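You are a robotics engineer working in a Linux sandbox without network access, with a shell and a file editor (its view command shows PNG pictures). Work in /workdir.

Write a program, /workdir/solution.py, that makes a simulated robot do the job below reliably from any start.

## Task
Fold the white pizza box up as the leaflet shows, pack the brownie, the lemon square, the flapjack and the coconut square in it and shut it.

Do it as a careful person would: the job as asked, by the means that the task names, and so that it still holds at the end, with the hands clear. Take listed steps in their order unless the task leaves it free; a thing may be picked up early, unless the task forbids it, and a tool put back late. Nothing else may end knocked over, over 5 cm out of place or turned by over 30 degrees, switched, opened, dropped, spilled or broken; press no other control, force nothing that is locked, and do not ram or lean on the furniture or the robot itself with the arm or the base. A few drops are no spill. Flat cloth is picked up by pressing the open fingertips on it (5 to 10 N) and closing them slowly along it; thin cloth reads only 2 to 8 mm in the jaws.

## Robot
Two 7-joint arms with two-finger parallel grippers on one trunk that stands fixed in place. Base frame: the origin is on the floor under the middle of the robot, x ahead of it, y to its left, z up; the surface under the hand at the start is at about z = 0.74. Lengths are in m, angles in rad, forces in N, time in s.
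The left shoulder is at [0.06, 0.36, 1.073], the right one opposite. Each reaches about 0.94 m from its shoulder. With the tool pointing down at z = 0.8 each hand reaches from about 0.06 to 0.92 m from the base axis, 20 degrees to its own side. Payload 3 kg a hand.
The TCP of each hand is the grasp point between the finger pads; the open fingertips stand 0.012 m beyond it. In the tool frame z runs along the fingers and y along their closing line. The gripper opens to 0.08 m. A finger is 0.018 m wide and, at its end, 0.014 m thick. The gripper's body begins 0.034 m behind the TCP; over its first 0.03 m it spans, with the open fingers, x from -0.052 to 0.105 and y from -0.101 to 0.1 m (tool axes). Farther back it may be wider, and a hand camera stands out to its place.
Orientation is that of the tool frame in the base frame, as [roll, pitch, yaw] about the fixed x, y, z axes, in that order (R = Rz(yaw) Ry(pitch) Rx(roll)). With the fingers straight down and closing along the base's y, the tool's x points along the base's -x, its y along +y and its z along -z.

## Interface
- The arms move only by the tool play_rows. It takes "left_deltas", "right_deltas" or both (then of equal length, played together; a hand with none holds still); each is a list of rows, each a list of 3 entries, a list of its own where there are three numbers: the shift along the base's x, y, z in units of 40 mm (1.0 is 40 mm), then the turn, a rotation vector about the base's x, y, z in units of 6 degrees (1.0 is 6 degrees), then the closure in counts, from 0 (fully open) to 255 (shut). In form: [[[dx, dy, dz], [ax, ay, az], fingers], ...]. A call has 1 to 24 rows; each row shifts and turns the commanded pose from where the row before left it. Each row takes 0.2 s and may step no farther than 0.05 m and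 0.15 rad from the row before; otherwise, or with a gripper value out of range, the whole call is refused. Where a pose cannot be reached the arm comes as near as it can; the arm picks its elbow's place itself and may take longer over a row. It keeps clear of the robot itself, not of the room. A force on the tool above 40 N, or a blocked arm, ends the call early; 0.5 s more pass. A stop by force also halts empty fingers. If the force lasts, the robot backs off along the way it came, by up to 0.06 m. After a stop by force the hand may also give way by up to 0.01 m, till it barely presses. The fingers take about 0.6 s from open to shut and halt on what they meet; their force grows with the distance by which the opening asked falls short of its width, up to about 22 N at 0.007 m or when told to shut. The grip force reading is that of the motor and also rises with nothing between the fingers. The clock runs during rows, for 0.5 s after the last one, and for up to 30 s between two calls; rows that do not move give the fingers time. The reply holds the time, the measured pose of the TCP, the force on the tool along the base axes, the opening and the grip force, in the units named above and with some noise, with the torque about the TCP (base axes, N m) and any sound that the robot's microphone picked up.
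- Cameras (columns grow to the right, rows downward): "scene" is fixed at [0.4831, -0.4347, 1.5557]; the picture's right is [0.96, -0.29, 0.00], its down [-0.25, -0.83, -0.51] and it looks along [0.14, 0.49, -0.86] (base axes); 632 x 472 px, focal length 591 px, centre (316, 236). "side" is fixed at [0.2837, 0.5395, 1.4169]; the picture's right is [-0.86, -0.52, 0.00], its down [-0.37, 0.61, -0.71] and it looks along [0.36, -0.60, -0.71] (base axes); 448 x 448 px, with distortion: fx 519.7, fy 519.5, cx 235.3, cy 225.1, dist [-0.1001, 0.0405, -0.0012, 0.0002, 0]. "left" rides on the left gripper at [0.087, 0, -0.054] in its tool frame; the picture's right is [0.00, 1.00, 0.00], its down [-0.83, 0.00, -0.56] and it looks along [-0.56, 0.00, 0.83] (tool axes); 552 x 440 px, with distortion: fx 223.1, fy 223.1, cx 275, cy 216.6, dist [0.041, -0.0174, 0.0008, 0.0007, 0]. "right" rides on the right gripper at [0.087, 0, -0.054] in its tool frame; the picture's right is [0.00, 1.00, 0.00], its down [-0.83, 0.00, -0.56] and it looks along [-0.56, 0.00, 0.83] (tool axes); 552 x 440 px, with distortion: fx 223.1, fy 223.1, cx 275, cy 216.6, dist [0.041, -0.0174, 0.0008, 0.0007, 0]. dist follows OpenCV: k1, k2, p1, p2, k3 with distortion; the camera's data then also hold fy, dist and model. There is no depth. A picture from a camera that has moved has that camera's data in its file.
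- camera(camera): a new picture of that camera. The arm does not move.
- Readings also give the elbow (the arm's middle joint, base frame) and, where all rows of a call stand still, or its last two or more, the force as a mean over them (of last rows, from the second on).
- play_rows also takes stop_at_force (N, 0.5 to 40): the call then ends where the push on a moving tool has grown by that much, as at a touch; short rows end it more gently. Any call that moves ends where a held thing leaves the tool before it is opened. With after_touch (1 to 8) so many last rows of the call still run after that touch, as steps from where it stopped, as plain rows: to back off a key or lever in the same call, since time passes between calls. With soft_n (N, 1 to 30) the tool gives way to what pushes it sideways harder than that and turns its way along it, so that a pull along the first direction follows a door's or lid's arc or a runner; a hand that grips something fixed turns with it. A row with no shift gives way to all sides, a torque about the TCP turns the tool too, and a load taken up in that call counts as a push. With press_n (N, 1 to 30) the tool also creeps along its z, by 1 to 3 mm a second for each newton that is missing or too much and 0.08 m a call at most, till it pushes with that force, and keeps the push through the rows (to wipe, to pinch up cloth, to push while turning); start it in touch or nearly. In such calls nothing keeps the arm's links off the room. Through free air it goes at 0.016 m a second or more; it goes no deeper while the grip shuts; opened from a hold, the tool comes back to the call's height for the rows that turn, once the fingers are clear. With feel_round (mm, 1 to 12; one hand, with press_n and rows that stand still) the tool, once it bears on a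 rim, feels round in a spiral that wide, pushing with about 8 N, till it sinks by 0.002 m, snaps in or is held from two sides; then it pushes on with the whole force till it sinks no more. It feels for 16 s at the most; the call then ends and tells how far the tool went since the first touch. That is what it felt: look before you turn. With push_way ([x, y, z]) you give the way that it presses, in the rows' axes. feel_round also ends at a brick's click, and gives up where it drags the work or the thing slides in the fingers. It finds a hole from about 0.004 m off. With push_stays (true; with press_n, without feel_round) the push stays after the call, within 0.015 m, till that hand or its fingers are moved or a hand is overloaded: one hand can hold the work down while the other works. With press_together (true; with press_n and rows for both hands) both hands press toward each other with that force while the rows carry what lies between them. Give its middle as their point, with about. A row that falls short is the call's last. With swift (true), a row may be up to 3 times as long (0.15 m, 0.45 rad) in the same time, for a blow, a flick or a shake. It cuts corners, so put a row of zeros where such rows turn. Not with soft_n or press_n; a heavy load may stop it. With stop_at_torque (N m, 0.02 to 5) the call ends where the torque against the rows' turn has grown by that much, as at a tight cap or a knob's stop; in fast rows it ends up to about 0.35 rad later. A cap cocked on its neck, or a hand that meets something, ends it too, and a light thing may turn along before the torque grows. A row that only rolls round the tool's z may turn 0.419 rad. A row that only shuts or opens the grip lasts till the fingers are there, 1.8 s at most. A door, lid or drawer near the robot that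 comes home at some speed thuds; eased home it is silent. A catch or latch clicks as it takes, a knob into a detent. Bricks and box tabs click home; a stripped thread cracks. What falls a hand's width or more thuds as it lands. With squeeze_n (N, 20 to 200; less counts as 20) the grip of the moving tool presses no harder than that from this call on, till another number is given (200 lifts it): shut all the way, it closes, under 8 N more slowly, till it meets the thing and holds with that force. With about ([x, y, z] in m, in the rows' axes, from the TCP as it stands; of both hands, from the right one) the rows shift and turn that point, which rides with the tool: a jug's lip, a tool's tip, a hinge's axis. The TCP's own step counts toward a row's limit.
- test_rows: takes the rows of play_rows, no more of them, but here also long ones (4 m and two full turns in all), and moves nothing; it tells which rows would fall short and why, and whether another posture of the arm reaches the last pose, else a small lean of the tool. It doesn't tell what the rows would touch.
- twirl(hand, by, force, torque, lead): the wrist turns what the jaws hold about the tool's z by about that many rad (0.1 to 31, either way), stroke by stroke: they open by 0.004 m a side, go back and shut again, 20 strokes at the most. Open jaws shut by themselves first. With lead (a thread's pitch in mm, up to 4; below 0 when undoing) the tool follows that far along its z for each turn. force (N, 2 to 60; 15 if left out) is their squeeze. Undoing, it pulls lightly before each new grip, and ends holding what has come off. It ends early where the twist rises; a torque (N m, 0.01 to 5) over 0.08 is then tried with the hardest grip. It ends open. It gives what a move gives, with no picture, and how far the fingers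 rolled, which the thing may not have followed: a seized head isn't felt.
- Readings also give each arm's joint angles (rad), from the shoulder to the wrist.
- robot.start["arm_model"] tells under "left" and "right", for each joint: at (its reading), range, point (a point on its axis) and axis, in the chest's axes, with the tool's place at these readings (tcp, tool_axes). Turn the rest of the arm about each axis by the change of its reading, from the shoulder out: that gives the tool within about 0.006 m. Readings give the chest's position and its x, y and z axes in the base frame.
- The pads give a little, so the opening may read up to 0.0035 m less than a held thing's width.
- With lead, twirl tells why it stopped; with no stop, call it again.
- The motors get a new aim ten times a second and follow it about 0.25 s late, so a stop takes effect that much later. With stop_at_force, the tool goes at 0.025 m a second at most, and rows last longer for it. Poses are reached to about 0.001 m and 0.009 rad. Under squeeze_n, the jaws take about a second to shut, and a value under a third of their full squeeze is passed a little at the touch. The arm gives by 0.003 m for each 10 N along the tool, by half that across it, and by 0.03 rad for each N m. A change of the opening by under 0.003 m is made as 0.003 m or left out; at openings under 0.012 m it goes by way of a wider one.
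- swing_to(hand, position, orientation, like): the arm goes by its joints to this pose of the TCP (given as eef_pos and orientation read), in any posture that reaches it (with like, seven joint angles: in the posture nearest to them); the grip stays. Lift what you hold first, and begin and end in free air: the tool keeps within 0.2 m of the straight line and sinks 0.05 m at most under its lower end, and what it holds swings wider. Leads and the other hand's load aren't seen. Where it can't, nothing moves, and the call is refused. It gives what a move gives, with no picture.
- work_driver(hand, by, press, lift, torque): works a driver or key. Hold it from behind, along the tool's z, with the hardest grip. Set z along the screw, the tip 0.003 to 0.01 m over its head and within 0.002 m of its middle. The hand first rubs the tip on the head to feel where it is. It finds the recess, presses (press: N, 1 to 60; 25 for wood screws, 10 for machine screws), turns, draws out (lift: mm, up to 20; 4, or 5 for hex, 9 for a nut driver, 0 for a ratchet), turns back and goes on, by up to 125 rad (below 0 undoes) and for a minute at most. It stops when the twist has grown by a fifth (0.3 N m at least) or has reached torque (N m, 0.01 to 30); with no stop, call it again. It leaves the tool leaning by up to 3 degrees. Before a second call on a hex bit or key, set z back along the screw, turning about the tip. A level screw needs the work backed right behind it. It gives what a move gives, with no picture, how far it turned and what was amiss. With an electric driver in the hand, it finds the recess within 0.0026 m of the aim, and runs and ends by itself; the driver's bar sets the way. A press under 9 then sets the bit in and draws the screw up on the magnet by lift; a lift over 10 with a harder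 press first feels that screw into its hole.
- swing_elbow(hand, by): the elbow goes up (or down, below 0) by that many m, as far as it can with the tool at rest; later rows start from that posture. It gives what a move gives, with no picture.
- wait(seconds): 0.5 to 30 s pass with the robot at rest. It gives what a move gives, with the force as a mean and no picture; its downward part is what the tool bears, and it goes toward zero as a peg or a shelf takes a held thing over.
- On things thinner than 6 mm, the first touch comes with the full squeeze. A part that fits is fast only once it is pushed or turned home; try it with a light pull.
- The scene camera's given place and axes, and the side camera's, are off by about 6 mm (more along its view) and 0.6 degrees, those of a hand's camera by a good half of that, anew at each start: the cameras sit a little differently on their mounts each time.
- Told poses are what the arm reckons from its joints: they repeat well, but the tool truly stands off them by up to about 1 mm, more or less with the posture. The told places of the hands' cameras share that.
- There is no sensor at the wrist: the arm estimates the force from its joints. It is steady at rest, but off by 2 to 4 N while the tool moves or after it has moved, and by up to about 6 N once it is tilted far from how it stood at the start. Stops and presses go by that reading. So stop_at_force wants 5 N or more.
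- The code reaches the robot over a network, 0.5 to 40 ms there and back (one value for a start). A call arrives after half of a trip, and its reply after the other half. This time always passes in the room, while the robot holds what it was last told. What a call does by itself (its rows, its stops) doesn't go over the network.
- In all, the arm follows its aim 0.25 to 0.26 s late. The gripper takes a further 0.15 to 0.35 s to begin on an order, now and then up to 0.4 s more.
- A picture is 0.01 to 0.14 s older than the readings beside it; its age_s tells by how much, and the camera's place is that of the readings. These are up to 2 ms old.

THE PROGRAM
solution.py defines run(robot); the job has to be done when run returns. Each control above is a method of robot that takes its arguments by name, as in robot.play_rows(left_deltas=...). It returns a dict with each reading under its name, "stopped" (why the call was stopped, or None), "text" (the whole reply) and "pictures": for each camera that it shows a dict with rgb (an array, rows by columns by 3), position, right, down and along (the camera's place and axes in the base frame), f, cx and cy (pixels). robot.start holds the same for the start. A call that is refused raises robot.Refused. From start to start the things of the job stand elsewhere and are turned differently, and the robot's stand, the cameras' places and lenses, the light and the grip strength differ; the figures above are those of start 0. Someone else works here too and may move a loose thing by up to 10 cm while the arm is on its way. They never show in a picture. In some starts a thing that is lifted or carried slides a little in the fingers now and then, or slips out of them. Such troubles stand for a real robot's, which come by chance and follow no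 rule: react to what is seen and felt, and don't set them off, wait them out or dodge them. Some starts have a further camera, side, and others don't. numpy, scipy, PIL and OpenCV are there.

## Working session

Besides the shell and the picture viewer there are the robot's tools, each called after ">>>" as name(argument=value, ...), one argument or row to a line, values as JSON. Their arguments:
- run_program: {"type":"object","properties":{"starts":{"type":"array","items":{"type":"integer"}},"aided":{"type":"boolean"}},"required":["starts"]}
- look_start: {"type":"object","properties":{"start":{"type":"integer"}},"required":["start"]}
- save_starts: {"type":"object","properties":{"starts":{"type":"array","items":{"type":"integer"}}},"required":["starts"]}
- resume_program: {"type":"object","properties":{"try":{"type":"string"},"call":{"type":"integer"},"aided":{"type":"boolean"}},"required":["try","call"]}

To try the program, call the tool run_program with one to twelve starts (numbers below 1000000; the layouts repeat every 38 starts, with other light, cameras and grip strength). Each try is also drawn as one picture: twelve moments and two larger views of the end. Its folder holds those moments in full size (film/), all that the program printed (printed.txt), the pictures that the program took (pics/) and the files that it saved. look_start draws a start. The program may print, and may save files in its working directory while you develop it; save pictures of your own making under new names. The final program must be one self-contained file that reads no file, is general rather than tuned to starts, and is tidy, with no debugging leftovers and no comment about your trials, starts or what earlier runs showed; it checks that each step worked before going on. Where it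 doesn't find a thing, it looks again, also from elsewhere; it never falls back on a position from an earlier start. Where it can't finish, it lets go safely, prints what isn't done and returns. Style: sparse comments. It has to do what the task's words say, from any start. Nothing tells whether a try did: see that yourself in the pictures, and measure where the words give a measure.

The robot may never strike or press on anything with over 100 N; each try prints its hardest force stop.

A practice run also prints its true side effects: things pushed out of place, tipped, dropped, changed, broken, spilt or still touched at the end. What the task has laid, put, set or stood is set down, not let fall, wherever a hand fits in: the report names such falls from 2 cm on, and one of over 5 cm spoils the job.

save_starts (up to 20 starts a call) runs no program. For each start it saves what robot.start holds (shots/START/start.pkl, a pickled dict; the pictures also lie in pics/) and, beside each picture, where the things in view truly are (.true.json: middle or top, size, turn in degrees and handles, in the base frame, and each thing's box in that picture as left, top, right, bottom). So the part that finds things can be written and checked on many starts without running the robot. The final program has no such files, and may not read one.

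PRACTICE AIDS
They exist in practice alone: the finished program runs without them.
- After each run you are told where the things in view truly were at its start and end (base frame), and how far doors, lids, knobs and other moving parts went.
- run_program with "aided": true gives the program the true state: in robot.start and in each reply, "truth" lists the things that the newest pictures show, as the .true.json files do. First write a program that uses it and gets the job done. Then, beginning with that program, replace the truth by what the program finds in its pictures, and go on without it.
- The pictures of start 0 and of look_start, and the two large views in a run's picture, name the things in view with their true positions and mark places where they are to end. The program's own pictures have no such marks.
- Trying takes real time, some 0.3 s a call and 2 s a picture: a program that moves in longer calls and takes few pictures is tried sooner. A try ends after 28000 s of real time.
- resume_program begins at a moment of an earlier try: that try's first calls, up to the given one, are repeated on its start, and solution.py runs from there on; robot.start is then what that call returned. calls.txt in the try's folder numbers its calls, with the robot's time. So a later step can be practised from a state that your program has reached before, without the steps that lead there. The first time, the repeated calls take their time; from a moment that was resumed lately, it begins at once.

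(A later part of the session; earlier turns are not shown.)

>>> run_program(
  starts=[59,60,61,62,64,65,105,68,69,70,44,46],
  aided=true,
)

```text
start 59: the program ran to its end; ended at 455 s after 278 calls; force stops 3, the hardest at 42 N; side effects: none; picture: runs/083_start59/film.png
truly, at the start (base frame, m): white pizza box middle [0.559, -0.015, 0.742], turned 177.0 degrees; brownie middle [0.766, -0.078, 0.759], turned -96.0 degrees; white pizza box inside top [0.558, -0.017, 0.743], turned 177.0 degrees; lemon square middle [0.76, -0.16, 0.759], turned -92.0 degrees; flapjack middle [0.753, -0.242, 0.759], turned -98.0 degrees; coconut square middle [0.747, -0.324, 0.759], turned -94.0 degrees; blue lolly stick middle [0.563, 0.227, 0.797], turned -90.0 degrees; purple lolly stick middle [0.638, 0.227, 0.797], turned -90.0 degrees; green lolly stick middle [0.713, 0.227, 0.797], turned -90.0 degrees; orange lolly stick middle [0.563, 0.303, 0.797], turned -90.0 degrees; yellow lolly stick middle [0.638, 0.303, 0.797], turned -90.0 degrees; white pizza box lid flap middle [0.541, -0.332, 0.741], turned to -0.0 degrees (shut 90.0, open 0.0); white pizza box lid middle [0.547, -0.231, 0.741], turned to 0.1 degrees (shut 90.0, open 0.0); stick holder middle [0.638, 0.265, 0.769], turned -90.0 degrees; white pizza box inner wall middle [0.568, 0.15, 0.742], turned to 0.0 degrees (shut 90.0, open 0.0); white pizza box wall top middle [0.566, 0.123, 0.742], turned to 0.0 degrees (shut 90.0, open 0.0)
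truly, at the end (base frame, m): white pizza box middle [0.45, -0.165, 0.741], turned -146.0 degrees; brownie middle [0.766, -0.078, 0.759], turned -96.0 degrees; white pizza box inside top [0.451, -0.166, 0.743], turned -146.0 degrees; lemon square middle [0.76, -0.16, 0.759], turned -92.0 degrees; flapjack middle [0.753, -0.242, 0.759], turned -98.0 degrees; coconut square middle [0.747, -0.324, 0.759], turned -94.0 degrees; white pizza box inner wall middle [0.393, -0.08, 0.799], turned to 30.4 degrees (shut 90.0, open 0.0); white pizza box wall top middle [0.384, -0.065, 0.779], turned to 59.3 degrees (shut 90.0, open 0.0); white pizza box right front ear middle [0.342, -0.136, 0.779], turned to 88.7 degrees (shut 90.0, open 0.0); white pizza box front wall middle [0.392, -0.079, 0.759], turned to 44.8 degrees (shut 90.0, open 0.0); white pizza box left front ear middle [0.465, -0.053, 0.779], turned to 88.1 degrees (shut 90.0, open 0.0); white pizza box lid middle [0.571, -0.344, 0.741], turned to -0.0 degrees (shut 90.0, open 0.0); white pizza box right back ear middle [0.434, -0.276, 0.777], turned to 90.7 degrees (shut 90.0, open 0.0); white pizza box right side middle [0.37, -0.219, 0.76], turned to 50.7 degrees (shut 90.0, open 0.0); white pizza box right lid wing middle [0.493, -0.4, 0.742], turned to 1.1 degrees (shut 90.0, open 0.0); white pizza box back wall middle [0.512, -0.257, 0.741], turned to 0.0 degrees (shut 90.0, open 0.0)
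truly, parts that move: white pizza box lid flap turns from 90 (shut) to 0 (open) degrees: -0 at the start, -0 to 0.1 on the way, 0.1 at the end; white pizza box lid turns from 90 (shut) to 0 (open) degrees: 0.1 at the start, -0.5 to 0.2 on the way, -0 at the end; white pizza box inner wall turns from 90 (shut) to 0 (open) degrees: 0 at the start, 0 to 109.9 on the way, 30.4 at the end; white pizza box wall top turns from 90 (shut) to 0 (open) degrees: 0 at the start, 0 to 105.8 on the way, 59.3 at the end; white pizza box left lid wing turns from 90 (shut) to 0 (open) degrees: 0 at the start, 0 to 0.7 on the way, 0.7 at the end; white pizza box front wall turns from 90 (shut) to 0 (open) degrees: 0 at the start, 0 to 90.6 on the way, 44.8 at the end; white pizza box right lid wing turns from 90 (shut) to 0 (open) degrees: 0 at the start, 0 to 1.1 on the way, 1.1 at the end; white pizza box back wall turns from 90 (shut) to 0 (open) degrees: -0.1 at the start, -1.5 to 0.6 on the way, 0 at the end
<run_path>.Trouble: the front wall does not stay rolled in

start 60: the program ran to its end; ended at 603 s after 412 calls; force stops 0; side effects: none; picture: runs/083_start60/film.png
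truly, at the start (base frame, m): white pizza box middle [0.662, 0.076, 0.741], turned 180.0 degrees; brownie middle [0.848, 0.147, 0.759], turned -93.0 degrees; white pizza box inside top [0.662, 0.074, 0.743], turned 180.0 degrees; lemon square middle [0.847, 0.065, 0.759], turned -89.0 degrees; flapjack middle [0.845, -0.017, 0.759], turned -94.0 degrees; coconut square middle [0.844, -0.099, 0.759], turned -90.0 degrees; blue lolly stick middle [0.613, 0.377, 0.797], turned -90.0 degrees; white pizza box right lid wing middle [0.565, -0.143, 0.741], turned to 0.0 degrees (shut 90.0, open 0.0); purple lolly stick middle [0.688, 0.377, 0.797], turned -90.0 degrees; white pizza box lid flap middle [0.66, -0.242, 0.741], turned to 0.0 degrees (shut 90.0, open 0.0); white pizza box right front ear middle [0.557, 0.189, 0.741], turned to -0.0 degrees (shut 90.0, open 0.0); white pizza box inner wall middle [0.663, 0.241, 0.741], turned to 0.0 degrees (shut 90.0, open 0.0); white pizza box wall top middle [0.663, 0.214, 0.741], turned to -0.0 degrees (shut 90.0, open 0.0); white pizza box front wall middle [0.663, 0.186, 0.741], turned to -0.0 degrees (shut 90.0, open 0.0); white pizza box lid middle [0.661, -0.141, 0.741], turned to 0.0 degrees (shut 90.0, open 0.0); orange lolly stick middle [0.613, 0.453, 0.797], turned -90.0 degrees
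truly, at the end (base frame, m): white pizza box middle [0.59, 0.034, 0.741], turned 180.0 degrees; brownie middle [0.605, -0.013, 0.754], turned 180.0 degrees; white pizza box inside top [0.59, 0.032, 0.743], turned 180.0 degrees; lemon square middle [0.55, 0.019, 0.754], turned -90.0 degrees; flapjack middle [0.574, 0.075, 0.754], turned 0.0 degrees; coconut square middle [0.63, 0.06, 0.754], turned -90.0 degrees; white pizza box wall top middle [0.591, 0.118, 0.79], turned to 84.4 degrees (shut 90.0, open 0.0); white pizza box right front ear middle [0.538, 0.118, 0.766], turned to 89.6 degrees (shut 90.0, open 0.0); white pizza box lid flap middle [0.591, 0.11, 0.772], turned to 88.1 degrees (shut 90.0, open 0.0); white pizza box inner wall middle [0.591, 0.114, 0.766], turned to 94.7 degrees (shut 90.0, open 0.0); white pizza box front wall middle [0.591, 0.121, 0.766], turned to 89.4 degrees (shut 90.0, open 0.0); white pizza box lid middle [0.59, 0.027, 0.791], turned to 91.5 degrees (shut 90.0, open 0.0); white pizza box right back ear middle [0.534, -0.049, 0.766], turned to 90.3 degrees (shut 90.0, open 0.0); white pizza box back wall middle [0.589, -0.053, 0.766], turned to 87.7 degrees (shut 90.0, open 0.0); white pizza box right lid wing middle [0.513, 0.031, 0.772], turned to 89.6 degrees (shut 90.0, open 0.0); white pizza box right side middle [0.508, 0.035, 0.766], turned to 89.0 degrees (shut 90.0, open 0.0)
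truly, parts that move: white pizza box right lid wing turns from 90 (shut) to 0 (open) degrees: 0 at the start, 0 to 172 on the way, 89.6 at the end; white pizza box lid flap turns from 90 (shut) to 0 (open) degrees: 0 at the start, -0.1 to 114.1 on the way, 88.1 at the end; white pizza box right front ear turns from 90 (shut) to 0 (open) degrees: -0 at the start, -0 to 161.1 on the way, 89.6 at the end; white pizza box inner wall turns from 90 (shut) to 0 (open) degrees: 0 at the start, 0 to 107.6 on the way, 94.7 at the end; white pizza box wall top turns from 90 (shut) to 0 (open) degrees: -0 at the start, -0 to 85.3 on the way, 84.4 at the end; white pizza box front wall turns from 90 (shut) to 0 (open) degrees: -0 at the start, -0.1 to 90.5 on the way, 89.4 at the end; white pizza box lid turns from 90 (shut) to 0 (open) degrees: 0 at the start, -21.2 to 91.5 on the way, 91.5 at the end; white pizza box left lid wing turns from 90 (shut) to 0 (open) degrees: 0 at the start, -0.3 to 171.8 on the way, 94.7 at the end

start 61: the program ran to its end; ended at 643 s after 394 calls; force stops 1, the hardest at 40 N; side effects: none; picture: runs/083_start61/film.png
truly, at the start (base frame, m): white pizza box middle [0.576, 0.027, 0.741], turned 159.0 degrees; brownie middle [0.788, 0.161, 0.759], turned -93.0 degrees; white pizza box inside top [0.576, 0.025, 0.743], turned 159.0 degrees; lemon square middle [0.787, 0.079, 0.759], turned -89.0 degrees; flapjack middle [0.785, -0.003, 0.759], turned -94.0 degrees; coconut square middle [0.783, -0.085, 0.759], turned -91.0 degrees; blue lolly stick middle [0.563, 0.377, 0.797], turned -90.0 degrees; purple lolly stick middle [0.638, 0.377, 0.797], turned -90.0 degrees; orange lolly stick middle [0.563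, 0.453, 0.797], turned -90.0 degrees; white pizza box left back ear middle [0.634, -0.114, 0.741], turned to 0.0 degrees (shut 90.0, open 0.0); white pizza box left lid wing middle [0.585, -0.212, 0.741], turned to 0.0 degrees (shut 90.0, open 0.0); green lolly stick middle [0.713, 0.377, 0.797], turned -90.0 degrees; yellow lolly stick middle [0.638, 0.453, 0.797], turned -90.0 degrees; white pizza box right front ear middle [0.519, 0.17, 0.741], turned to -0.0 degrees (shut 90.0, open 0.0); stick holder middle [0.638, 0.415, 0.769], turned -90.0 degrees; white pizza box lid middle [0.497, -0.174, 0.741], turned to -0.0 degrees (shut 90.0, open 0.0)
truly, at the end (base frame, m): white pizza box middle [0.527, 0.021, 0.741], turned 180.0 degrees; brownie middle [0.54, -0.029, 0.754], turned 180.0 degrees; white pizza box inside top [0.527, 0.019, 0.743], turned 180.0 degrees; lemon square middle [0.483, 0.003, 0.754], turned -90.0 degrees; flapjack middle [0.509, 0.064, 0.754], turned -1.0 degrees; coconut square middle [0.569, 0.042, 0.754], turned -90.0 degrees; white pizza box wall top middle [0.527, 0.104, 0.79], turned to 79.8 degrees (shut 90.0, open 0.0); white pizza box right front ear middle [0.474, 0.104, 0.766], turned to 89.6 degrees (shut 90.0, open 0.0); white pizza box lid flap middle [0.527, 0.097, 0.771], turned to 89.2 degrees (shut 90.0, open 0.0); white pizza box inner wall middle [0.527, 0.101, 0.767], turned to 99.2 degrees (shut 90.0, open 0.0); white pizza box front wall middle [0.527, 0.108, 0.766], turned to 89.5 degrees (shut 90.0, open 0.0); white pizza box lid middle [0.527, 0.015, 0.79], turned to 90.7 degrees (shut 90.0, open 0.0); white pizza box right back ear middle [0.471, -0.061, 0.766], turned to 92.1 degrees (shut 90.0, open 0.0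); white pizza box right lid wing middle [0.449, 0.019, 0.771], turned to 89.0 degrees (shut 90.0, open 0.0); white pizza box back wall middle [0.526, -0.066, 0.766], turned to 89.0 degrees (shut 90.0, open 0.0); white pizza box right side middle [0.445, 0.021, 0.766], turned to 89.1 degrees (shut 90.0, open 0.0)
truly, parts that move: white pizza box left back ear turns from 90 (shut) to 0 (open) degrees: 0 at the start, 0 to 163.8 on the way, 90.3 at the end; white pizza box left lid wing turns from 90 (shut) to 0 (open) degrees: 0 at the start, -0.5 to 171 on the way, 94.3 at the end; white pizza box right front ear turns from 90 (shut) to 0 (open) degrees: -0 at the start, -0 to 162.4 on the way, 89.6 at the end; white pizza box lid turns from 90 (shut) to 0 (open) degrees: -0 at the start, -24.1 to 90.7 on the way, 90.7 at the end; white pizza box inner wall turns from 90 (shut) to 0 (open) degrees: 0 at the start, 0 to 132.6 on the way, 99.2 at the end; white pizza box wall top turns from 90 (shut) to 0 (open) degrees: -0 at the start, -0 to 80.6 on the way, 79.8 at the end; white pizza box front wall turns from 90 (shut) to 0 (open) degrees: -0 at the start, -0.1 to 90.6 on the way, 89.5 at the end; white pizza box right lid wing turns from 90 (shut) to 0 (open) degrees: 0 at the start, -0.1 to 171.3 on the way, 89 at the end

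start 62: the program ran to its end; ended at 678 s after 410 calls; force stops 0; side effects: none; picture: runs/083_start62/film.png
truly, at the start (base frame, m): white pizza box middle [0.593, -0.076, 0.741], turned 170.0 degrees; brownie middle [0.786, 0.011, 0.759], turned -90.0 degrees; white pizza box inside top [0.593, -0.077, 0.743], turned 170.0 degrees; lemon square middle [0.789, -0.071, 0.759], turned -86.0 degrees; flapjack middle [0.791, -0.153, 0.759], turned -92.0 degrees; coconut square middle [0.793, -0.235, 0.759], turned -88.0 degrees; blue lolly stick middle [0.563, 0.227, 0.797], turned -90.0 degrees; purple lolly stick middle [0.638, 0.227, 0.797], turned -90.0 degrees; orange lolly stick middle [0.563, 0.303, 0.797], turned -90.0 degrees; yellow lolly stick middle [0.638, 0.303, 0.797], turned -90.0 degrees; stick holder middle [0.638, 0.265, 0.769], turned -90.0 degrees; green lolly stick middle [0.713, 0.227, 0.797], turned -90.0 degrees; white pizza box right front ear middle [0.508, 0.053, 0.741], turned to -0.0 degrees (shut 90.0, open 0.0); white pizza box inner wall middle [0.621, 0.087, 0.741], turned to 0.0 degrees (shut 90.0, open 0.0); white pizza box wall top middle [0.616, 0.061, 0.741], turned to -0.0 degrees (shut 90.0, open 0.0); white pizza box lid middle [0.557, -0.289, 0.741], turned to 0.0 degrees (shut 90.0, open 0.0)
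truly, at the end (base frame, m): white pizza box middle [0.521, -0.098, 0.741], turned 180.0 degrees; white pizza box inside top [0.521, -0.099, 0.743], turned 180.0 degrees; flapjack middle [0.504, -0.055, 0.754], turned 0.0 degrees; coconut square middle [0.563, -0.074, 0.754], turned -90.0 degrees; white pizza box wall top middle [0.521, -0.014, 0.79], turned to 84.4 degrees (shut 90.0, open 0.0); white pizza box right front ear middle [0.469, -0.014, 0.766], turned to 89.6 degrees (shut 90.0, open 0.0); white pizza box lid flap middle [0.521, -0.022, 0.77], turned to 87.6 degrees (shut 90.0, open 0.0); white pizza box inner wall middle [0.521, -0.018, 0.766], turned to 94.7 degrees (shut 90.0, open 0.0); white pizza box front wall middle [0.521, -0.011, 0.766], turned to 89.4 degrees (shut 90.0, open 0.0); white pizza box lid middle [0.521, -0.105, 0.79], turned to 92.1 degrees (shut 90.0, open 0.0); white pizza box right back ear middle [0.466, -0.181, 0.766], turned to 90.1 degrees (shut 90.0, open 0.0); white pizza box back wall middle [0.521, -0.185, 0.766], turned to 87.8 degrees (shut 90.0, open 0.0); white pizza box right lid wing middle [0.444, -0.101, 0.771], turned to 89.0 degrees (shut 90.0, open 0.0); white pizza box right side middle [0.439, -0.097, 0.766], turned to 89.1 degrees (shut 90.0, open 0.0); white pizza box left front ear middle [0.574, -0.015, 0.766], turned to 89.6 degrees (shut 90.0, open 0.0); white pizza box left back ear middle [0.576, -0.181, 0.766], turned to 90.1 degrees (shut 90.0, open 0.0)
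truly, parts that move: white pizza box right front ear turns from 90 (shut) to 0 (open) degrees: -0 at the start, -0 to 161.6 on the way, 89.6 at the end; white pizza box inner wall turns from 90 (shut) to 0 (open) degrees: 0 at the start, 0 to 109.1 on the way, 94.7 at the end; white pizza box wall top turns from 90 (shut) to 0 (open) degrees: -0 at the start, -0 to 88.7 on the way, 84.4 at the end; white pizza box lid turns from 90 (shut) to 0 (open) degrees: 0 at the start, -23.1 to 92.1 on the way, 92.1 at the end; white pizza box left lid wing turns from 90 (shut) to 0 (open) degrees: 0 at the start, -0.4 to 169.8 on the way, 93.9 at the end; white pizza box back wall turns from 90 (shut) to 0 (open) degrees: -0 at the start, -14 to 90.7 on the way, 87.8 at the end; white pizza box front wall turns from 90 (shut) to 0 (open) degrees: -0 at the start, -0 to 90.5 on the way, 89.4 at the end; white pizza box right lid wing turns from 90 (shut) to 0 (open) degrees: 0 at the start, -0.1 to 172 on the way, 89 at the end

start 64: the program ran to its end; ended at 647 s after 404 calls; force stops 0; side effects: bake lemon was dropped, not set down; lemon square was let fall 7 cm into its place; picture: runs/083_start64/film.png
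truly, at the start (base frame, m): white pizza box middle [0.586, -0.096, 0.741], turned 172.0 degrees; brownie middle [0.795, 0.097, 0.759], turned -94.0 degrees; white pizza box inside top [0.586, -0.098, 0.743], turned 172.0 degrees; lemon square middle [0.791, 0.015, 0.759], turned -90.0 degrees; flapjack middle [0.787, -0.066, 0.759], turned -96.0 degrees; coconut square middle [0.783, -0.148, 0.759], turned -92.0 degrees; white pizza box right lid wing middle [0.46, -0.3, 0.741], turned to 0.0 degrees (shut 90.0, open 0.0); white pizza box lid middle [0.555, -0.311, 0.741], turned to 0.0 degrees (shut 90.0, open 0.0); white pizza box right back ear middle [0.466, -0.191, 0.741], turned to 0.0 degrees (shut 90.0, open 0.0); white pizza box lid flap middle [0.541, -0.41, 0.741], turned to 0.0 degrees (shut 90.0, open 0.0); white pizza box back wall middle [0.57, -0.206, 0.741], turned to -0.0 degrees (shut 90.0, open 0.0); blue lolly stick middle [0.563, 0.277, 0.797], turned -90.0 degrees; purple lolly stick middle [0.638, 0.277, 0.797], turned -90.0 degrees; white pizza box left lid wing middle [0.65, -0.327, 0.741], turned to 0.0 degrees (shut 90.0, open 0.0); white pizza box inner wall middle [0.609, 0.067, 0.741], turned to 0.0 degrees (shut 90.0, open 0.0); white pizza box right front ear middle [0.497, 0.03, 0.741], turned to -0.0 degrees (shut 90.0, open 0.0)
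truly, at the end (base frame, m): white pizza box middle [0.528, -0.047, 0.741], turned -176.0 degrees; brownie middle [0.546, -0.094, 0.754], turned -177.0 degrees; white pizza box inside top [0.528, -0.048, 0.743], turned -176.0 degrees; lemon square middle [0.645, -0.025, 0.751], turned -88.0 degrees; flapjack middle [0.787, -0.066, 0.759], turned -96.0 degrees; coconut square middle [0.783, -0.148, 0.759], turned -92.0 degrees; blue lolly stick middle [0.563, 0.277, 0.797], turned -90.0 degrees; purple lolly stick middle [0.638, 0.277, 0.797], turned -90.0 degrees; orange lolly stick middle [0.563, 0.353, 0.797], turned -90.0 degrees; yellow lolly stick middle [0.638, 0.353, 0.797], turned -90.0 degrees; green lolly stick middle [0.713, 0.277, 0.797], turned -90.0 degrees; red lolly stick middle [0.713, 0.353, 0.797], turned -90.0 degrees; stick holder middle [0.638, 0.315, 0.769], turned -90.0 degrees; white pizza box left lid wing middle [0.618, -0.261, 0.761], turned to 92.2 degrees (shut 90.0, open 0.0); white pizza box lid flap middle [0.547, -0.354, 0.758], turned to 58.2 degrees (shut 90.0, open 0.0); white pizza box right lid wing middle [0.467, -0.271, 0.761], turned to 95.1 degrees (shut 90.0, open 0.0)
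truly, parts that move: white pizza box right lid wing turns from 90 (shut) to 0 (open) degrees: 0 at the start, -0.1 to 172 on the way, 95.1 at the end; white pizza box lid turns from 90 (shut) to 0 (open) degrees: 0 at the start, -24.6 to 1.1 on the way, -3.7 at the end; white pizza box right back ear turns from 90 (shut) to 0 (open) degrees: 0 at the start, 0 to 165.3 on the way, 89 at the end; white pizza box lid flap turns from 90 (shut) to 0 (open) degrees: 0 at the start, -0.1 to 109.2 on the way, 58.2 at the end; white pizza box back wall turns from 90 (shut) to 0 (open) degrees: -0 at the start, -12.3 to 3.4 on the way, 2.9 at the end; white pizza box left lid wing turns from 90 (shut) to 0 (open) degrees: 0 at the start, -0.3 to 166.6 on the way, 92.2 at the end; white pizza box inner wall turns from 90 (shut) to 0 (open) degrees: 0 at the start, 0 to 134.3 on the way, 100.1 at the end; white pizza box right front ear turns from 90 (shut) to 0 (open) degrees: -0 at the start, -0 to 162.7 on the way, 89.6 at the end
<run_path>.Trouble: the lemon square is not in the box

start 65: the program ran to its end; ended at 635 s after 384 calls; force stops 0; side effects: none; picture: runs/083_start65/film.png
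truly, at the start (base frame, m): white pizza box middle [0.604, -0.005, 0.741], turned 168.0 degrees; brownie middle [0.794, 0.126, 0.759], turned -93.0 degrees; white pizza box inside top [0.604, -0.007, 0.743], turned 168.0 degrees; lemon square middle [0.791, 0.044, 0.759], turned -90.0 degrees; flapjack middle [0.789, -0.038, 0.759], turned -95.0 degrees; coconut square middle [0.787, -0.12, 0.759], turned -91.0 degrees; blue lolly stick middle [0.563, 0.327, 0.797], turned -90.0 degrees; white pizza box lid middle [0.56, -0.217, 0.741], turned to 0.0 degrees (shut 90.0, open 0.0); purple lolly stick middle [0.638, 0.327, 0.797], turned -90.0 degrees; orange lolly stick middle [0.563, 0.403, 0.797], turned -90.0 degrees; white pizza box lid flap middle [0.54, -0.316, 0.741], turned to 0.0 degrees (shut 90.0, open 0.0); white pizza box right front ear middle [0.523, 0.126, 0.741], turned to -0.0 degrees (shut 90.0, open 0.0); white pizza box right lid wing middle [0.466, -0.201, 0.741], turned to 0.0 degrees (shut 90.0, open 0.0); white pizza box left lid wing middle [0.653, -0.24, 0.741], turned to 0.0 degrees (shut 90.0, open 0.0); white pizza box back wall middle [0.582, -0.114, 0.741], turned to -0.0 degrees (shut 90.0, open 0.0); yellow lolly stick middle [0.638, 0.403, 0.797], turned -90.0 degrees
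truly, at the end (base frame, m): white pizza box middle [0.531, -0.004, 0.741], turned -176.0 degrees; brownie middle [0.549, -0.053, 0.754], turned -176.0 degrees; white pizza box inside top [0.531, -0.006, 0.743], turned -176.0 degrees; lemon square middle [0.488, -0.026, 0.754], turned -86.0 degrees; flapjack middle [0.511, 0.036, 0.754], turned 4.0 degrees; coconut square middle [0.57, 0.021, 0.754], turned -86.0 degrees; white pizza box wall top middle [0.525, 0.079, 0.79], turned to 88.6 degrees (shut 90.0, open 0.0); white pizza box right front ear middle [0.473, 0.075, 0.766], turned to 89.6 degrees (shut 90.0, open 0.0); white pizza box lid flap middle [0.526, 0.071, 0.769], turned to 87.9 degrees (shut 90.0, open 0.0); white pizza box front wall middle [0.525, 0.082, 0.766], turned to 89.4 degrees (shut 90.0, open 0.0); white pizza box inner wall middle [0.525, 0.075, 0.766], turned to 90.9 degrees (shut 90.0, open 0.0); white pizza box lid middle [0.531, -0.011, 0.789], turned to 91.7 degrees (shut 90.0, open 0.0); white pizza box right back ear middle [0.482, -0.091, 0.766], turned to 90.3 degrees (shut 90.0, open 0.0); white pizza box right lid wing middle [0.454, -0.013, 0.771], turned to 89.7 degrees (shut 90.0, open 0.0); white pizza box back wall middle [0.537, -0.091, 0.766], turned to 88.5 degrees (shut 90.0, open 0.0); white pizza box right side middle [0.449, -0.01, 0.766], turned to 89.1 degrees (shut 90.0, open 0.0)
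truly, parts that move: white pizza box lid turns from 90 (shut) to 0 (open) degrees: 0 at the start, -8.2 to 91.7 on the way, 91.7 at the end; white pizza box lid flap turns from 90 (shut) to 0 (open) degrees: 0 at the start, -0.1 to 109.5 on the way, 87.9 at the end; white pizza box right front ear turns from 90 (shut) to 0 (open) degrees: -0 at the start, -0 to 161.8 on the way, 89.6 at the end; white pizza box right lid wing turns from 90 (shut) to 0 (open) degrees: 0 at the start, -0.1 to 171.8 on the way, 89.7 at the end; white pizza box left lid wing turns from 90 (shut) to 0 (open) degrees: 0 at the start, -0.1 to 171.4 on the way, 94.3 at the end; white pizza box back wall turns from 90 (shut) to 0 (open) degrees: -0 at the start, -11.1 to 90.7 on the way, 88.5 at the end; white pizza box front wall turns from 90 (shut) to 0 (open) degrees: -0 at the start, -0.1 to 90.5 on the way, 89.4 at the end; white pizza box wall top turns from 90 (shut) to 0 (open) degrees: -0 at the start, -0 to 97.8 on the way, 88.6 at the end

start 105: the program ran to its end; ended at 646 s after 408 calls; force stops 1, the hardest at 40 N; side effects: none; picture: runs/083_start105/film.png
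truly, at the start (base frame, m): white pizza box middle [0.607, 0.028, 0.741], turned 179.0 degrees; brownie middle [0.798, 0.125, 0.759], turned -93.0 degrees; white pizza box inside top [0.607, 0.026, 0.743], turned 179.0 degrees; lemon square middle [0.795, 0.043, 0.759], turned -90.0 degrees; flapjack middle [0.793, -0.039, 0.759], turned -95.0 degrees; coconut square middle [0.79, -0.121, 0.759], turned -91.0 degrees; white pizza box right front ear middle [0.503, 0.142, 0.741], turned to -0.0 degrees (shut 90.0, open 0.0); blue lolly stick middle [0.563, 0.377, 0.797], turned -90.0 degrees; white pizza box lid middle [0.602, -0.189, 0.741], turned to 0.0 degrees (shut 90.0, open 0.0); white pizza box inner wall middle [0.61, 0.193, 0.741], turned to 0.0 degrees (shut 90.0, open 0.0); white pizza box wall top middle [0.609, 0.166, 0.741], turned to -0.0 degrees (shut 90.0, open 0.0); white pizza box lid flap middle [0.6, -0.29, 0.741], turned to 0.0 degrees (shut 90.0, open 0.0); white pizza box right lid wing middle [0.507, -0.19, 0.741], turned to 0.0 degrees (shut 90.0, open 0.0); white pizza box front wall middle [0.609, 0.138, 0.741], turned to -0.0 degrees (shut 90.0, open 0.0); purple lolly stick middle [0.638, 0.377, 0.797], turned -90.0 degrees; white pizza box right side middle [0.501, 0.03, 0.741], turned to 0.0 degrees (shut 90.0, open 0.0)
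truly, at the end (base frame, m): white pizza box middle [0.538, -0.018, 0.741], turned -180.0 degrees; brownie middle [0.553, -0.068, 0.754], turned 180.0 degrees; white pizza box inside top [0.538, -0.019, 0.743], turned -180.0 degrees; lemon square middle [0.495, -0.035, 0.754], turned -90.0 degrees; flapjack middle [0.522, 0.024, 0.754], turned 0.0 degrees; coconut square middle [0.58, 0.003, 0.754], turned -90.0 degrees; white pizza box wall top middle [0.538, 0.066, 0.79], turned to 81.1 degrees (shut 90.0, open 0.0); white pizza box right front ear middle [0.486, 0.066, 0.766], turned to 89.6 degrees (shut 90.0, open 0.0); white pizza box lid flap middle [0.538, 0.058, 0.769], turned to 88.9 degrees (shut 90.0, open 0.0); white pizza box inner wall middle [0.538, 0.062, 0.767], turned to 97.9 degrees (shut 90.0, open 0.0); white pizza box front wall middle [0.538, 0.069, 0.766], turned to 89.5 degrees (shut 90.0, open 0.0); white pizza box lid middle [0.538, -0.023, 0.789], turned to 91.1 degrees (shut 90.0, open 0.0); white pizza box right back ear middle [0.484, -0.1, 0.766], turned to 92.4 degrees (shut 90.0, open 0.0); white pizza box right lid wing middle [0.461, -0.02, 0.771], turned to 89.4 degrees (shut 90.0, open 0.0); white pizza box back wall middle [0.538, -0.105, 0.766], turned to 89.0 degrees (shut 90.0, open 0.0); white pizza box right side middle [0.456, -0.018, 0.766], turned to 89.1 degrees (shut 90.0, open 0.0)
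truly, parts that move: white pizza box right front ear turns from 90 (shut) to 0 (open) degrees: -0 at the start, -0 to 161 on the way, 89.6 at the end; white pizza box lid turns from 90 (shut) to 0 (open) degrees: 0 at the start, -12.3 to 91.1 on the way, 91.1 at the end; white pizza box inner wall turns from 90 (shut) to 0 (open) degrees: 0 at the start, 0 to 133.6 on the way, 97.9 at the end; white pizza box wall top turns from 90 (shut) to 0 (open) degrees: -0 at the start, -0 to 83.7 on the way, 81.1 at the end; white pizza box lid flap turns from 90 (shut) to 0 (open) degrees: 0 at the start, -0.1 to 110.1 on the way, 88.9 at the end; white pizza box right lid wing turns from 90 (shut) to 0 (open) degrees: 0 at the start, -0.1 to 171.9 on the way, 89.4 at the end; white pizza box front wall turns from 90 (shut) to 0 (open) degrees: -0 at the start, -0.2 to 90.6 on the way, 89.5 at the end; white pizza box right side turns from 90 (shut) to 0 (open) degrees: 0 at the start, -0.4 to 92 on the way, 89.1 at the end

start 68: the program ran to its end; ended at 630 s after 388 calls; force stops 0; side effects: none; picture: runs/083_start68/film.png
truly, at the start (base frame, m): white pizza box middle [0.598, -0.03, 0.741], turned -173.0 degrees; brownie middle [0.784, 0.118, 0.759], turned -92.0 degrees; white pizza box inside top [0.599, -0.032, 0.743], turned -173.0 degrees; lemon square middle [0.784, 0.036, 0.759], turned -88.0 degrees; flapjack middle [0.784, -0.046, 0.759], turned -93.0 degrees; coconut square middle [0.784, -0.128, 0.759], turned -90.0 degrees; white pizza box right lid wing middle [0.532, -0.26, 0.741], turned to 0.0 degrees (shut 90.0, open 0.0); blue lolly stick middle [0.563, 0.327, 0.797], turned -90.0 degrees; white pizza box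 right back ear middle [0.508, -0.153, 0.741], turned to 0.0 degrees (shut 90.0, open 0.0); white pizza box inner wall middle [0.577, 0.134, 0.741], turned to 0.0 degrees (shut 90.0, open 0.0); white pizza box right front ear middle [0.479, 0.068, 0.741], turned to -0.0 degrees (shut 90.0, open 0.0); white pizza box wall top middle [0.58, 0.107, 0.741], turned to -0.0 degrees (shut 90.0, open 0.0); purple lolly stick middle [0.638, 0.327, 0.797], turned -90.0 degrees; white pizza box lid middle [0.626, -0.245, 0.741], turned to 0.0 degrees (shut 90.0, open 0.0); white pizza box front wall middle [0.584, 0.08, 0.741], turned to -0.0 degrees (shut 90.0, open 0.0); white pizza box back wall middle [0.613, -0.14, 0.741], turned to -0.0 degrees (shut 90.0, open 0.0)
truly, at the end (base frame, m): white pizza box middle [0.52, -0.002, 0.741], turned -177.0 degrees; brownie middle [0.536, -0.052, 0.754], turned -177.0 degrees; white pizza box inside top [0.52, -0.004, 0.743], turned -177.0 degrees; lemon square middle [0.479, -0.023, 0.754], turned -87.0 degrees; flapjack middle [0.501, 0.039, 0.754], turned 3.0 degrees; coconut square middle [0.56, 0.02, 0.754], turned -87.0 degrees; white pizza box wall top middle [0.515, 0.081, 0.79], turned to 88.3 degrees (shut 90.0, open 0.0); white pizza box right front ear middle [0.462, 0.078, 0.766], turned to 89.6 degrees (shut 90.0, open 0.0); white pizza box lid flap middle [0.515, 0.073, 0.77], turned to 88.3 degrees (shut 90.0, open 0.0); white pizza box front wall middle [0.514, 0.084, 0.766], turned to 89.4 degrees (shut 90.0, open 0.0); white pizza box inner wall middle [0.515, 0.077, 0.766], turned to 90.8 degrees (shut 90.0, open 0.0); white pizza box lid middle [0.52, -0.009, 0.79], turned to 91.5 degrees (shut 90.0, open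 0.0); white pizza box right back ear middle [0.47, -0.088, 0.766], turned to 91.0 degrees (shut 90.0, open 0.0); white pizza box right lid wing middle [0.443, -0.01, 0.771], turned to 89.8 degrees (shut 90.0, open 0.0); white pizza box back wall middle [0.525, -0.089, 0.766], turned to 88.3 degrees (shut 90.0, open 0.0); white pizza box right side middle [0.438, -0.007, 0.766], turned to 89.1 degrees (shut 90.0, open 0.0)
truly, parts that move: white pizza box right lid wing turns from 90 (shut) to 0 (open) degrees: 0 at the start, -0.1 to 165.7 on the way, 89.8 at the end; white pizza box right back ear turns from 90 (shut) to 0 (open) degrees: 0 at the start, 0 to 165.3 on the way, 91 at the end; white pizza box inner wall turns from 90 (shut) to 0 (open) degrees: 0 at the start, 0 to 107.7 on the way, 90.8 at the end; white pizza box right front ear turns from 90 (shut) to 0 (open) degrees: -0 at the start, -0 to 163 on the way, 89.6 at the end; white pizza box wall top turns from 90 (shut) to 0 (open) degrees: -0 at the start, -0 to 97.8 on the way, 88.3 at the end; white pizza box lid turns from 90 (shut) to 0 (open) degrees: 0 at the start, -19 to 91.5 on the way, 91.5 at the end; white pizza box front wall turns from 90 (shut) to 0 (open) degrees: -0 at the start, -0.1 to 90.5 on the way, 89.4 at the end; white pizza box back wall turns from 90 (shut) to 0 (open) degrees: -0 at the start, -13.4 to 90.6 on the way, 88.3 at the end

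start 69: the program ran to its end; ended at 616 s after 406 calls; force stops 1, the hardest at 40 N; side effects: none; picture: runs/083_start69/film.png
truly, at the start (base frame, m): white pizza box middle [0.619, 0.076, 0.741], turned 158.0 degrees; brownie middle [0.837, 0.134, 0.759], turned -91.0 degrees; white pizza box inside top [0.619, 0.075, 0.743], turned 158.0 degrees; lemon square middle [0.837, 0.052, 0.759], turned -88.0 degrees; flapjack middle [0.837, -0.03, 0.759], turned -93.0 degrees; coconut square middle [0.838, -0.112, 0.759], turned -89.0 degrees; blue lolly stick middle [0.613, 0.327, 0.797], turned -90.0 degrees; white pizza box left lid wing middle [0.624, -0.163, 0.741], turned to 0.0 degrees (shut 90.0, open 0.0); purple lolly stick middle [0.688, 0.327, 0.797], turned -90.0 degrees; orange lolly stick middle [0.613, 0.403, 0.797], turned -90.0 degrees; white pizza box lid middle [0.537, -0.124, 0.741], turned to -0.0 degrees (shut 90.0, open 0.0); white pizza box lid flap middle [0.499, -0.217, 0.741], turned to 0.0 degrees (shut 90.0, open 0.0); white pizza box left back ear middle [0.675, -0.066, 0.741], turned to 0.0 degrees (shut 90.0, open 0.0); yellow lolly stick middle [0.688, 0.403, 0.797], turned -90.0 degrees; white pizza box right front ear middle [0.564, 0.221, 0.741], turned to -0.0 degrees (shut 90.0, open 0.0); stick holder middle [0.688, 0.365, 0.769], turned -90.0 degrees
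truly, at the end (base frame, m): white pizza box middle [0.578, -0.021, 0.741], turned 180.0 degrees; brownie middle [0.59, -0.069, 0.754], turned 180.0 degrees; white pizza box inside top [0.578, -0.023, 0.743], turned 180.0 degrees; lemon square middle [0.535, -0.038, 0.754], turned -91.0 degrees; flapjack middle [0.559, 0.021, 0.754], turned 0.0 degrees; coconut square middle [0.619, 0.002, 0.754], turned -90.0 degrees; white pizza box wall top middle [0.578, 0.063, 0.79], turned to 86.9 degrees (shut 90.0, open 0.0); white pizza box right front ear middle [0.526, 0.063, 0.766], turned to 89.6 degrees (shut 90.0, open 0.0); white pizza box lid flap middle [0.578, 0.055, 0.771], turned to 89.4 degrees (shut 90.0, open 0.0); white pizza box front wall middle [0.578, 0.066, 0.766], turned to 89.4 degrees (shut 90.0, open 0.0); white pizza box inner wall middle [0.578, 0.059, 0.766], turned to 92.3 degrees (shut 90.0, open 0.0); white pizza box lid middle [0.578, -0.027, 0.79], turned to 90.6 degrees (shut 90.0, open 0.0); white pizza box right back ear middle [0.522, -0.103, 0.766], turned to 91.8 degrees (shut 90.0, open 0.0); white pizza box right lid wing middle [0.5, -0.023, 0.771], turned to 88.7 degrees (shut 90.0, open 0.0); white pizza box back wall middle [0.577, -0.108, 0.766], turned to 89.1 degrees (shut 90.0, open 0.0); white pizza box right side middle [0.496, -0.02, 0.766], turned to 89.1 degrees (shut 90.0, open 0.0)
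truly, parts that move: white pizza box left lid wing turns from 90 (shut) to 0 (open) degrees: 0 at the start, -0.5 to 172 on the way, 94.8 at the end; white pizza box lid turns from 90 (shut) to 0 (open) degrees: -0 at the start, -23.2 to 90.6 on the way, 90.6 at the end; white pizza box lid flap turns from 90 (shut) to 0 (open) degrees: 0 at the start, -0.1 to 110 on the way, 89.4 at the end; white pizza box left back ear turns from 90 (shut) to 0 (open) degrees: 0 at the start, -0.1 to 164.5 on the way, 91.1 at the end; white pizza box right front ear turns from 90 (shut) to 0 (open) degrees: -0 at the start, -0 to 161.8 on the way, 89.6 at the end; white pizza box inner wall turns from 90 (shut) to 0 (open) degrees: -0 at the start, -0 to 107.7 on the way, 92.3 at the end; white pizza box wall top turns from 90 (shut) to 0 (open) degrees: -0 at the start, -0 to 87.5 on the way, 86.9 at the end; white pizza box front wall turns from 90 (shut) to 0 (open) degrees: -0 at the start, -0.1 to 90.5 on the way, 89.4 at the end

start 70: the program ran to its end; ended at 637 s after 399 calls; force stops 0; side effects: none; picture: runs/083_start70/film.png
truly, at the start (base frame, m): white pizza box middle [0.585, -0.038, 0.742], turned 163.0 degrees; brownie middle [0.789, 0.281, 0.759], turned -90.0 degrees; white pizza box inside top [0.585, -0.04, 0.743], turned 163.0 degrees; lemon square middle [0.791, 0.199, 0.759], turned -86.0 degrees; flapjack middle [0.793, 0.117, 0.759], turned -92.0 degrees; coconut square middle [0.795, 0.035, 0.759], turned -88.0 degrees; blue lolly stick middle [0.563, 0.377, 0.797], turned -90.0 degrees; white pizza box back wall middle [0.553, -0.144, 0.742], turned to -0.1 degrees (shut 90.0, open 0.0); purple lolly stick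 middle [0.638, 0.377, 0.797], turned -90.0 degrees; white pizza box right back ear middle [0.452, -0.113, 0.742], turned to -0.0 degrees (shut 90.0, open 0.0); white pizza box lid middle [0.522, -0.245, 0.741], turned to 0.1 degrees (shut 90.0, open 0.0); white pizza box left back ear middle [0.654, -0.175, 0.742], turned to -0.0 degrees (shut 90.0, open 0.0); orange lolly stick middle [0.563, 0.453, 0.797], turned -90.0 degrees; white pizza box right lid wing middle [0.43, -0.22, 0.741], turned to 0.0 degrees (shut 90.0, open 0.0); white pizza box left lid wing middle [0.612, -0.276, 0.741], turned to 0.0 degrees (shut 90.0, open 0.0); green lolly stick middle [0.713, 0.377, 0.797], turned -90.0 degrees
truly, at the end (base frame, m): white pizza box middle [0.537, -0.018, 0.741], turned -180.0 degrees; brownie middle [0.552, -0.066, 0.754], turned 180.0 degrees; white pizza box inside top [0.537, -0.02, 0.743], turned -180.0 degrees; lemon square middle [0.498, -0.033, 0.754], turned -90.0 degrees; flapjack middle [0.52, 0.026, 0.754], turned -180.0 degrees; coconut square middle [0.581, 0.006, 0.754], turned -90.0 degrees; white pizza box wall top middle [0.537, 0.066, 0.79], turned to 77.6 degrees (shut 90.0, open 0.0); white pizza box right front ear middle [0.484, 0.065, 0.766], turned to 89.6 degrees (shut 90.0, open 0.0); white pizza box lid flap middle [0.537, 0.057, 0.772], turned to 87.9 degrees (shut 90.0, open 0.0); white pizza box inner wall middle [0.537, 0.062, 0.767], turned to 101.4 degrees (shut 90.0, open 0.0); white pizza box front wall middle [0.537, 0.069, 0.766], turned to 89.5 degrees (shut 90.0, open 0.0); white pizza box lid middle [0.537, -0.025, 0.791], turned to 91.6 degrees (shut 90.0, open 0.0); white pizza box right back ear middle [0.482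, -0.101, 0.766], turned to 91.4 degrees (shut 90.0, open 0.0); white pizza box right lid wing middle [0.46, -0.022, 0.772], turned to 89.7 degrees (shut 90.0, open 0.0); white pizza box back wall middle [0.537, -0.106, 0.766], turned to 87.6 degrees (shut 90.0, open 0.0); white pizza box right side middle [0.455, -0.018, 0.766], turned to 89.0 degrees (shut 90.0, open 0.0)
truly, parts that move: white pizza box back wall turns from 90 (shut) to 0 (open) degrees: -0.1 at the start, -15 to 90.9 on the way, 87.6 at the end; white pizza box right back ear turns from 90 (shut) to 0 (open) degrees: -0 at the start, -0 to 165.9 on the way, 91.4 at the end; white pizza box lid turns from 90 (shut) to 0 (open) degrees: 0.1 at the start, -20.3 to 91.6 on the way, 91.6 at the end; white pizza box left back ear turns from 90 (shut) to 0 (open) degrees: -0 at the start, -0.1 to 166.7 on the way, 91.7 at the end; white pizza box right lid wing turns from 90 (shut) to 0 (open) degrees: 0 at the start, -0.1 to 171.3 on the way, 89.7 at the end; white pizza box left lid wing turns from 90 (shut) to 0 (open) degrees: 0 at the start, -0.1 to 169.8 on the way, 93.6 at the end; white pizza box lid flap turns from 90 (shut) to 0 (open) degrees: -0 at the start, -0.1 to 111.7 on the way, 87.9 at the end; white pizza box front wall turns from 90 (shut) to 0 (open) degrees: -0 at the start, -0.2 to 90.6 on the way, 89.5 at the end

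start 44: the program ran to its end; ended at 647 s after 405 calls; force stops 0; side effects: none; picture: runs/083_start44/film.png
truly, at the start (base frame, m): white pizza box middle [0.642, -0.022, 0.742], turned -167.0 degrees; brownie middle [0.826, 0.032, 0.759], turned -87.0 degrees; white pizza box inside top [0.643, -0.024, 0.743], turned -167.0 degrees; lemon square middle [0.832, -0.05, 0.759], turned -84.0 degrees; flapjack middle [0.838, -0.131, 0.759], turned -89.0 degrees; coconut square middle [0.845, -0.213, 0.759], turned -85.0 degrees; purple lolly stick middle [0.688, 0.327, 0.797], turned -90.0 degrees; blue lolly stick middle [0.613, 0.327, 0.797], turned -90.0 degrees; green lolly stick middle [0.763, 0.327, 0.797], turned -90.0 degrees; yellow lolly stick middle [0.688, 0.403, 0.797], turned -90.0 degrees; orange lolly stick middle [0.613, 0.403, 0.797], turned -90.0 degrees; white pizza box right lid wing middle [0.597, -0.257, 0.741], turned to 0.0 degrees (shut 90.0, open 0.0); stick holder middle [0.688, 0.365, 0.769], turned -90.0 degrees; white pizza box inner wall middle [0.607, 0.139, 0.742], turned to 0.0 degrees (shut 90.0, open 0.0); white pizza box lid flap middle [0.711, -0.332, 0.741], turned to -0.0 degrees (shut 90.0, open 0.0); red lolly stick middle [0.763, 0.403, 0.797], turned -90.0 degrees
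truly, at the end (base frame, m): white pizza box middle [0.573, -0.061, 0.741], turned -177.0 degrees; brownie middle [0.59, -0.113, 0.754], turned -178.0 degrees; white pizza box inside top [0.573, -0.063, 0.743], turned -177.0 degrees; lemon square middle [0.535, -0.081, 0.754], turned -87.0 degrees; flapjack middle [0.555, -0.022, 0.754], turned 3.0 degrees; coconut square middle [0.616, -0.042, 0.754], turned -88.0 degrees; white pizza box wall top middle [0.569, 0.022, 0.79], turned to 80.9 degrees (shut 90.0, open 0.0); white pizza box right front ear middle [0.517, 0.019, 0.766], turned to 89.6 degrees (shut 90.0, open 0.0); white pizza box lid flap middle [0.57, 0.014, 0.772], turned to 87.8 degrees (shut 90.0, open 0.0); white pizza box inner wall middle [0.569, 0.018, 0.767], turned to 98.1 degrees (shut 90.0, open 0.0); white pizza box front wall middle [0.569, 0.025, 0.766], turned to 89.5 degrees (shut 90.0, open 0.0); white pizza box lid middle [0.574, -0.068, 0.79], turned to 91.8 degrees (shut 90.0, open 0.0); white pizza box right back ear middle [0.523, -0.147, 0.766], turned to 89.9 degrees (shut 90.0, open 0.0); white pizza box right lid wing middle [0.497, -0.069, 0.772], turned to 89.6 degrees (shut 90.0, open 0.0); white pizza box back wall middle [0.578, -0.149, 0.766], turned to 87.5 degrees (shut 90.0, open 0.0); white pizza box right side middle [0.492, -0.065, 0.766], turned to 89.1 degrees (shut 90.0, open 0.0)
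truly, parts that move: white pizza box right lid wing turns from 90 (shut) to 0 (open) degrees: 0 at the start, -0.1 to 170.9 on the way, 89.6 at the end; white pizza box inner wall turns from 90 (shut) to 0 (open) degrees: 0 at the start, 0 to 135.3 on the way, 98.1 at the end; white pizza box lid flap turns from 90 (shut) to 0 (open) degrees: -0 at the start, -0.1 to 107.4 on the way, 87.8 at the end; white pizza box lid turns from 90 (shut) to 0 (open) degrees: 0.1 at the start, -22.7 to 91.8 on the way, 91.8 at the end; white pizza box front wall turns from 90 (shut) to 0 (open) degrees: 0 at the start, -0.2 to 90.7 on the way, 89.5 at the end; white pizza box wall top turns from 90 (shut) to 0 (open) degrees: 0 at the start, 0 to 82 on the way, 80.9 at the end; white pizza box left lid wing turns from 90 (shut) to 0 (open) degrees: 0 at the start, -0.1 to 170.9 on the way, 94 at the end; white pizza box left front ear turns from 90 (shut) to 0 (open) degrees: 0 at the start, -0.1 to 161 on the way, 89.6 at the end

start 46: the program ran to its end; ended at 711 s after 458 calls; force stops 1, the hardest at 43 N; side effects: none; picture: runs/083_start46/film.png
truly, at the start (base frame, m): white pizza box middle [0.665, 0.03, 0.741], turned 170.0 degrees; brownie middle [0.845, 0.079, 0.759], turned -94.0 degrees; white pizza box inside top [0.665, 0.029, 0.743], turned 170.0 degrees; lemon square middle [0.842, -0.002, 0.759], turned -90.0 degrees; flapjack middle [0.838, -0.084, 0.759], turned -95.0 degrees; coconut square middle [0.835, -0.166, 0.759], turned -92.0 degrees; blue lolly stick middle [0.613, 0.327, 0.797], turned -90.0 degrees; orange lolly stick middle [0.613, 0.403, 0.797], turned -90.0 degrees; purple lolly stick middle [0.688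, 0.327, 0.797], turned -90.0 degrees; yellow lolly stick middle [0.688, 0.403, 0.797], turned -90.0 degrees; stick holder middle [0.688, 0.365, 0.769], turned -90.0 degrees; green lolly stick middle [0.763, 0.327, 0.797], turned -90.0 degrees; white pizza box right front ear middle [0.58, 0.159, 0.741], turned to -0.0 degrees (shut 90.0, open 0.0); red lolly stick middle [0.763, 0.403, 0.797], turned -90.0 degrees; white pizza box inner wall middle [0.693, 0.193, 0.741], turned to 0.0 degrees (shut 90.0, open 0.0); white pizza box wall top middle [0.688, 0.166, 0.741], turned to -0.0 degrees (shut 90.0, open 0.0)
truly, at the end (base frame, m): white pizza box middle [0.578, 0.006, 0.741], turned 179.0 degrees; brownie middle [0.593, -0.043, 0.754], turned 179.0 degrees; white pizza box inside top [0.578, 0.005, 0.743], turned 179.0 degrees; lemon square middle [0.534, -0.01, 0.754], turned -91.0 degrees; flapjack middle [0.562, 0.048, 0.754], turned -1.0 degrees; coconut square middle [0.621, 0.028, 0.754], turned -91.0 degrees; white pizza box wall top middle [0.579, 0.09, 0.79], turned to 78.2 degrees (shut 90.0, open 0.0); white pizza box right front ear middle [0.526, 0.09, 0.766], turned to 89.6 degrees (shut 90.0, open 0.0); white pizza box lid flap middle [0.579, 0.082, 0.771], turned to 88.1 degrees (shut 90.0, open 0.0); white pizza box inner wall middle [0.579, 0.086, 0.767], turned to 100.8 degrees (shut 90.0, open 0.0); white pizza box front wall middle [0.579, 0.093, 0.766], turned to 89.5 degrees (shut 90.0, open 0.0); white pizza box lid middle [0.578, 0.0, 0.79], turned to 91.5 degrees (shut 90.0, open 0.0); white pizza box right back ear middle [0.523, -0.076, 0.766], turned to 91.3 degrees (shut 90.0, open 0.0); white pizza box right lid wing middle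 [0.501, 0.004, 0.772], turned to 89.7 degrees (shut 90.0, open 0.0); white pizza box back wall middle [0.577, -0.081, 0.766], turned to 88.0 degrees (shut 90.0, open 0.0); white pizza box right side middle [0.496, 0.007, 0.766], turned to 89.1 degrees (shut 90.0, open 0.0)
truly, parts that move: white pizza box right front ear turns from 90 (shut) to 0 (open) degrees: -0 at the start, -0 to 162 on the way, 89.6 at the end; white pizza box inner wall turns from 90 (shut) to 0 (open) degrees: 0 at the start, 0 to 138.1 on the way, 100.8 at the end; white pizza box wall top turns from 90 (shut) to 0 (open) degrees: -0 at the start, -0 to 80 on the way, 78.2 at the end; white pizza box lid flap turns from 90 (shut) to 0 (open) degrees: 0 at the start, -0.1 to 111.7 on the way, 88.1 at the end; white pizza box lid turns from 90 (shut) to 0 (open) degrees: 0 at the start, -14.3 to 91.5 on the way, 91.5 at the end; white pizza box front wall turns from 90 (shut) to 0 (open) degrees: -0 at the start, -0.2 to 90.7 on the way, 89.5 at the end; white pizza box left lid wing turns from 90 (shut) to 0 (open) degrees: 0 at the start, 0 to 172 on the way, 94.5 at the end; white pizza box right lid wing turns from 90 (shut) to 0 (open) degrees: 0 at the start, -0.1 to 172 on the way, 89.7 at the end
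```

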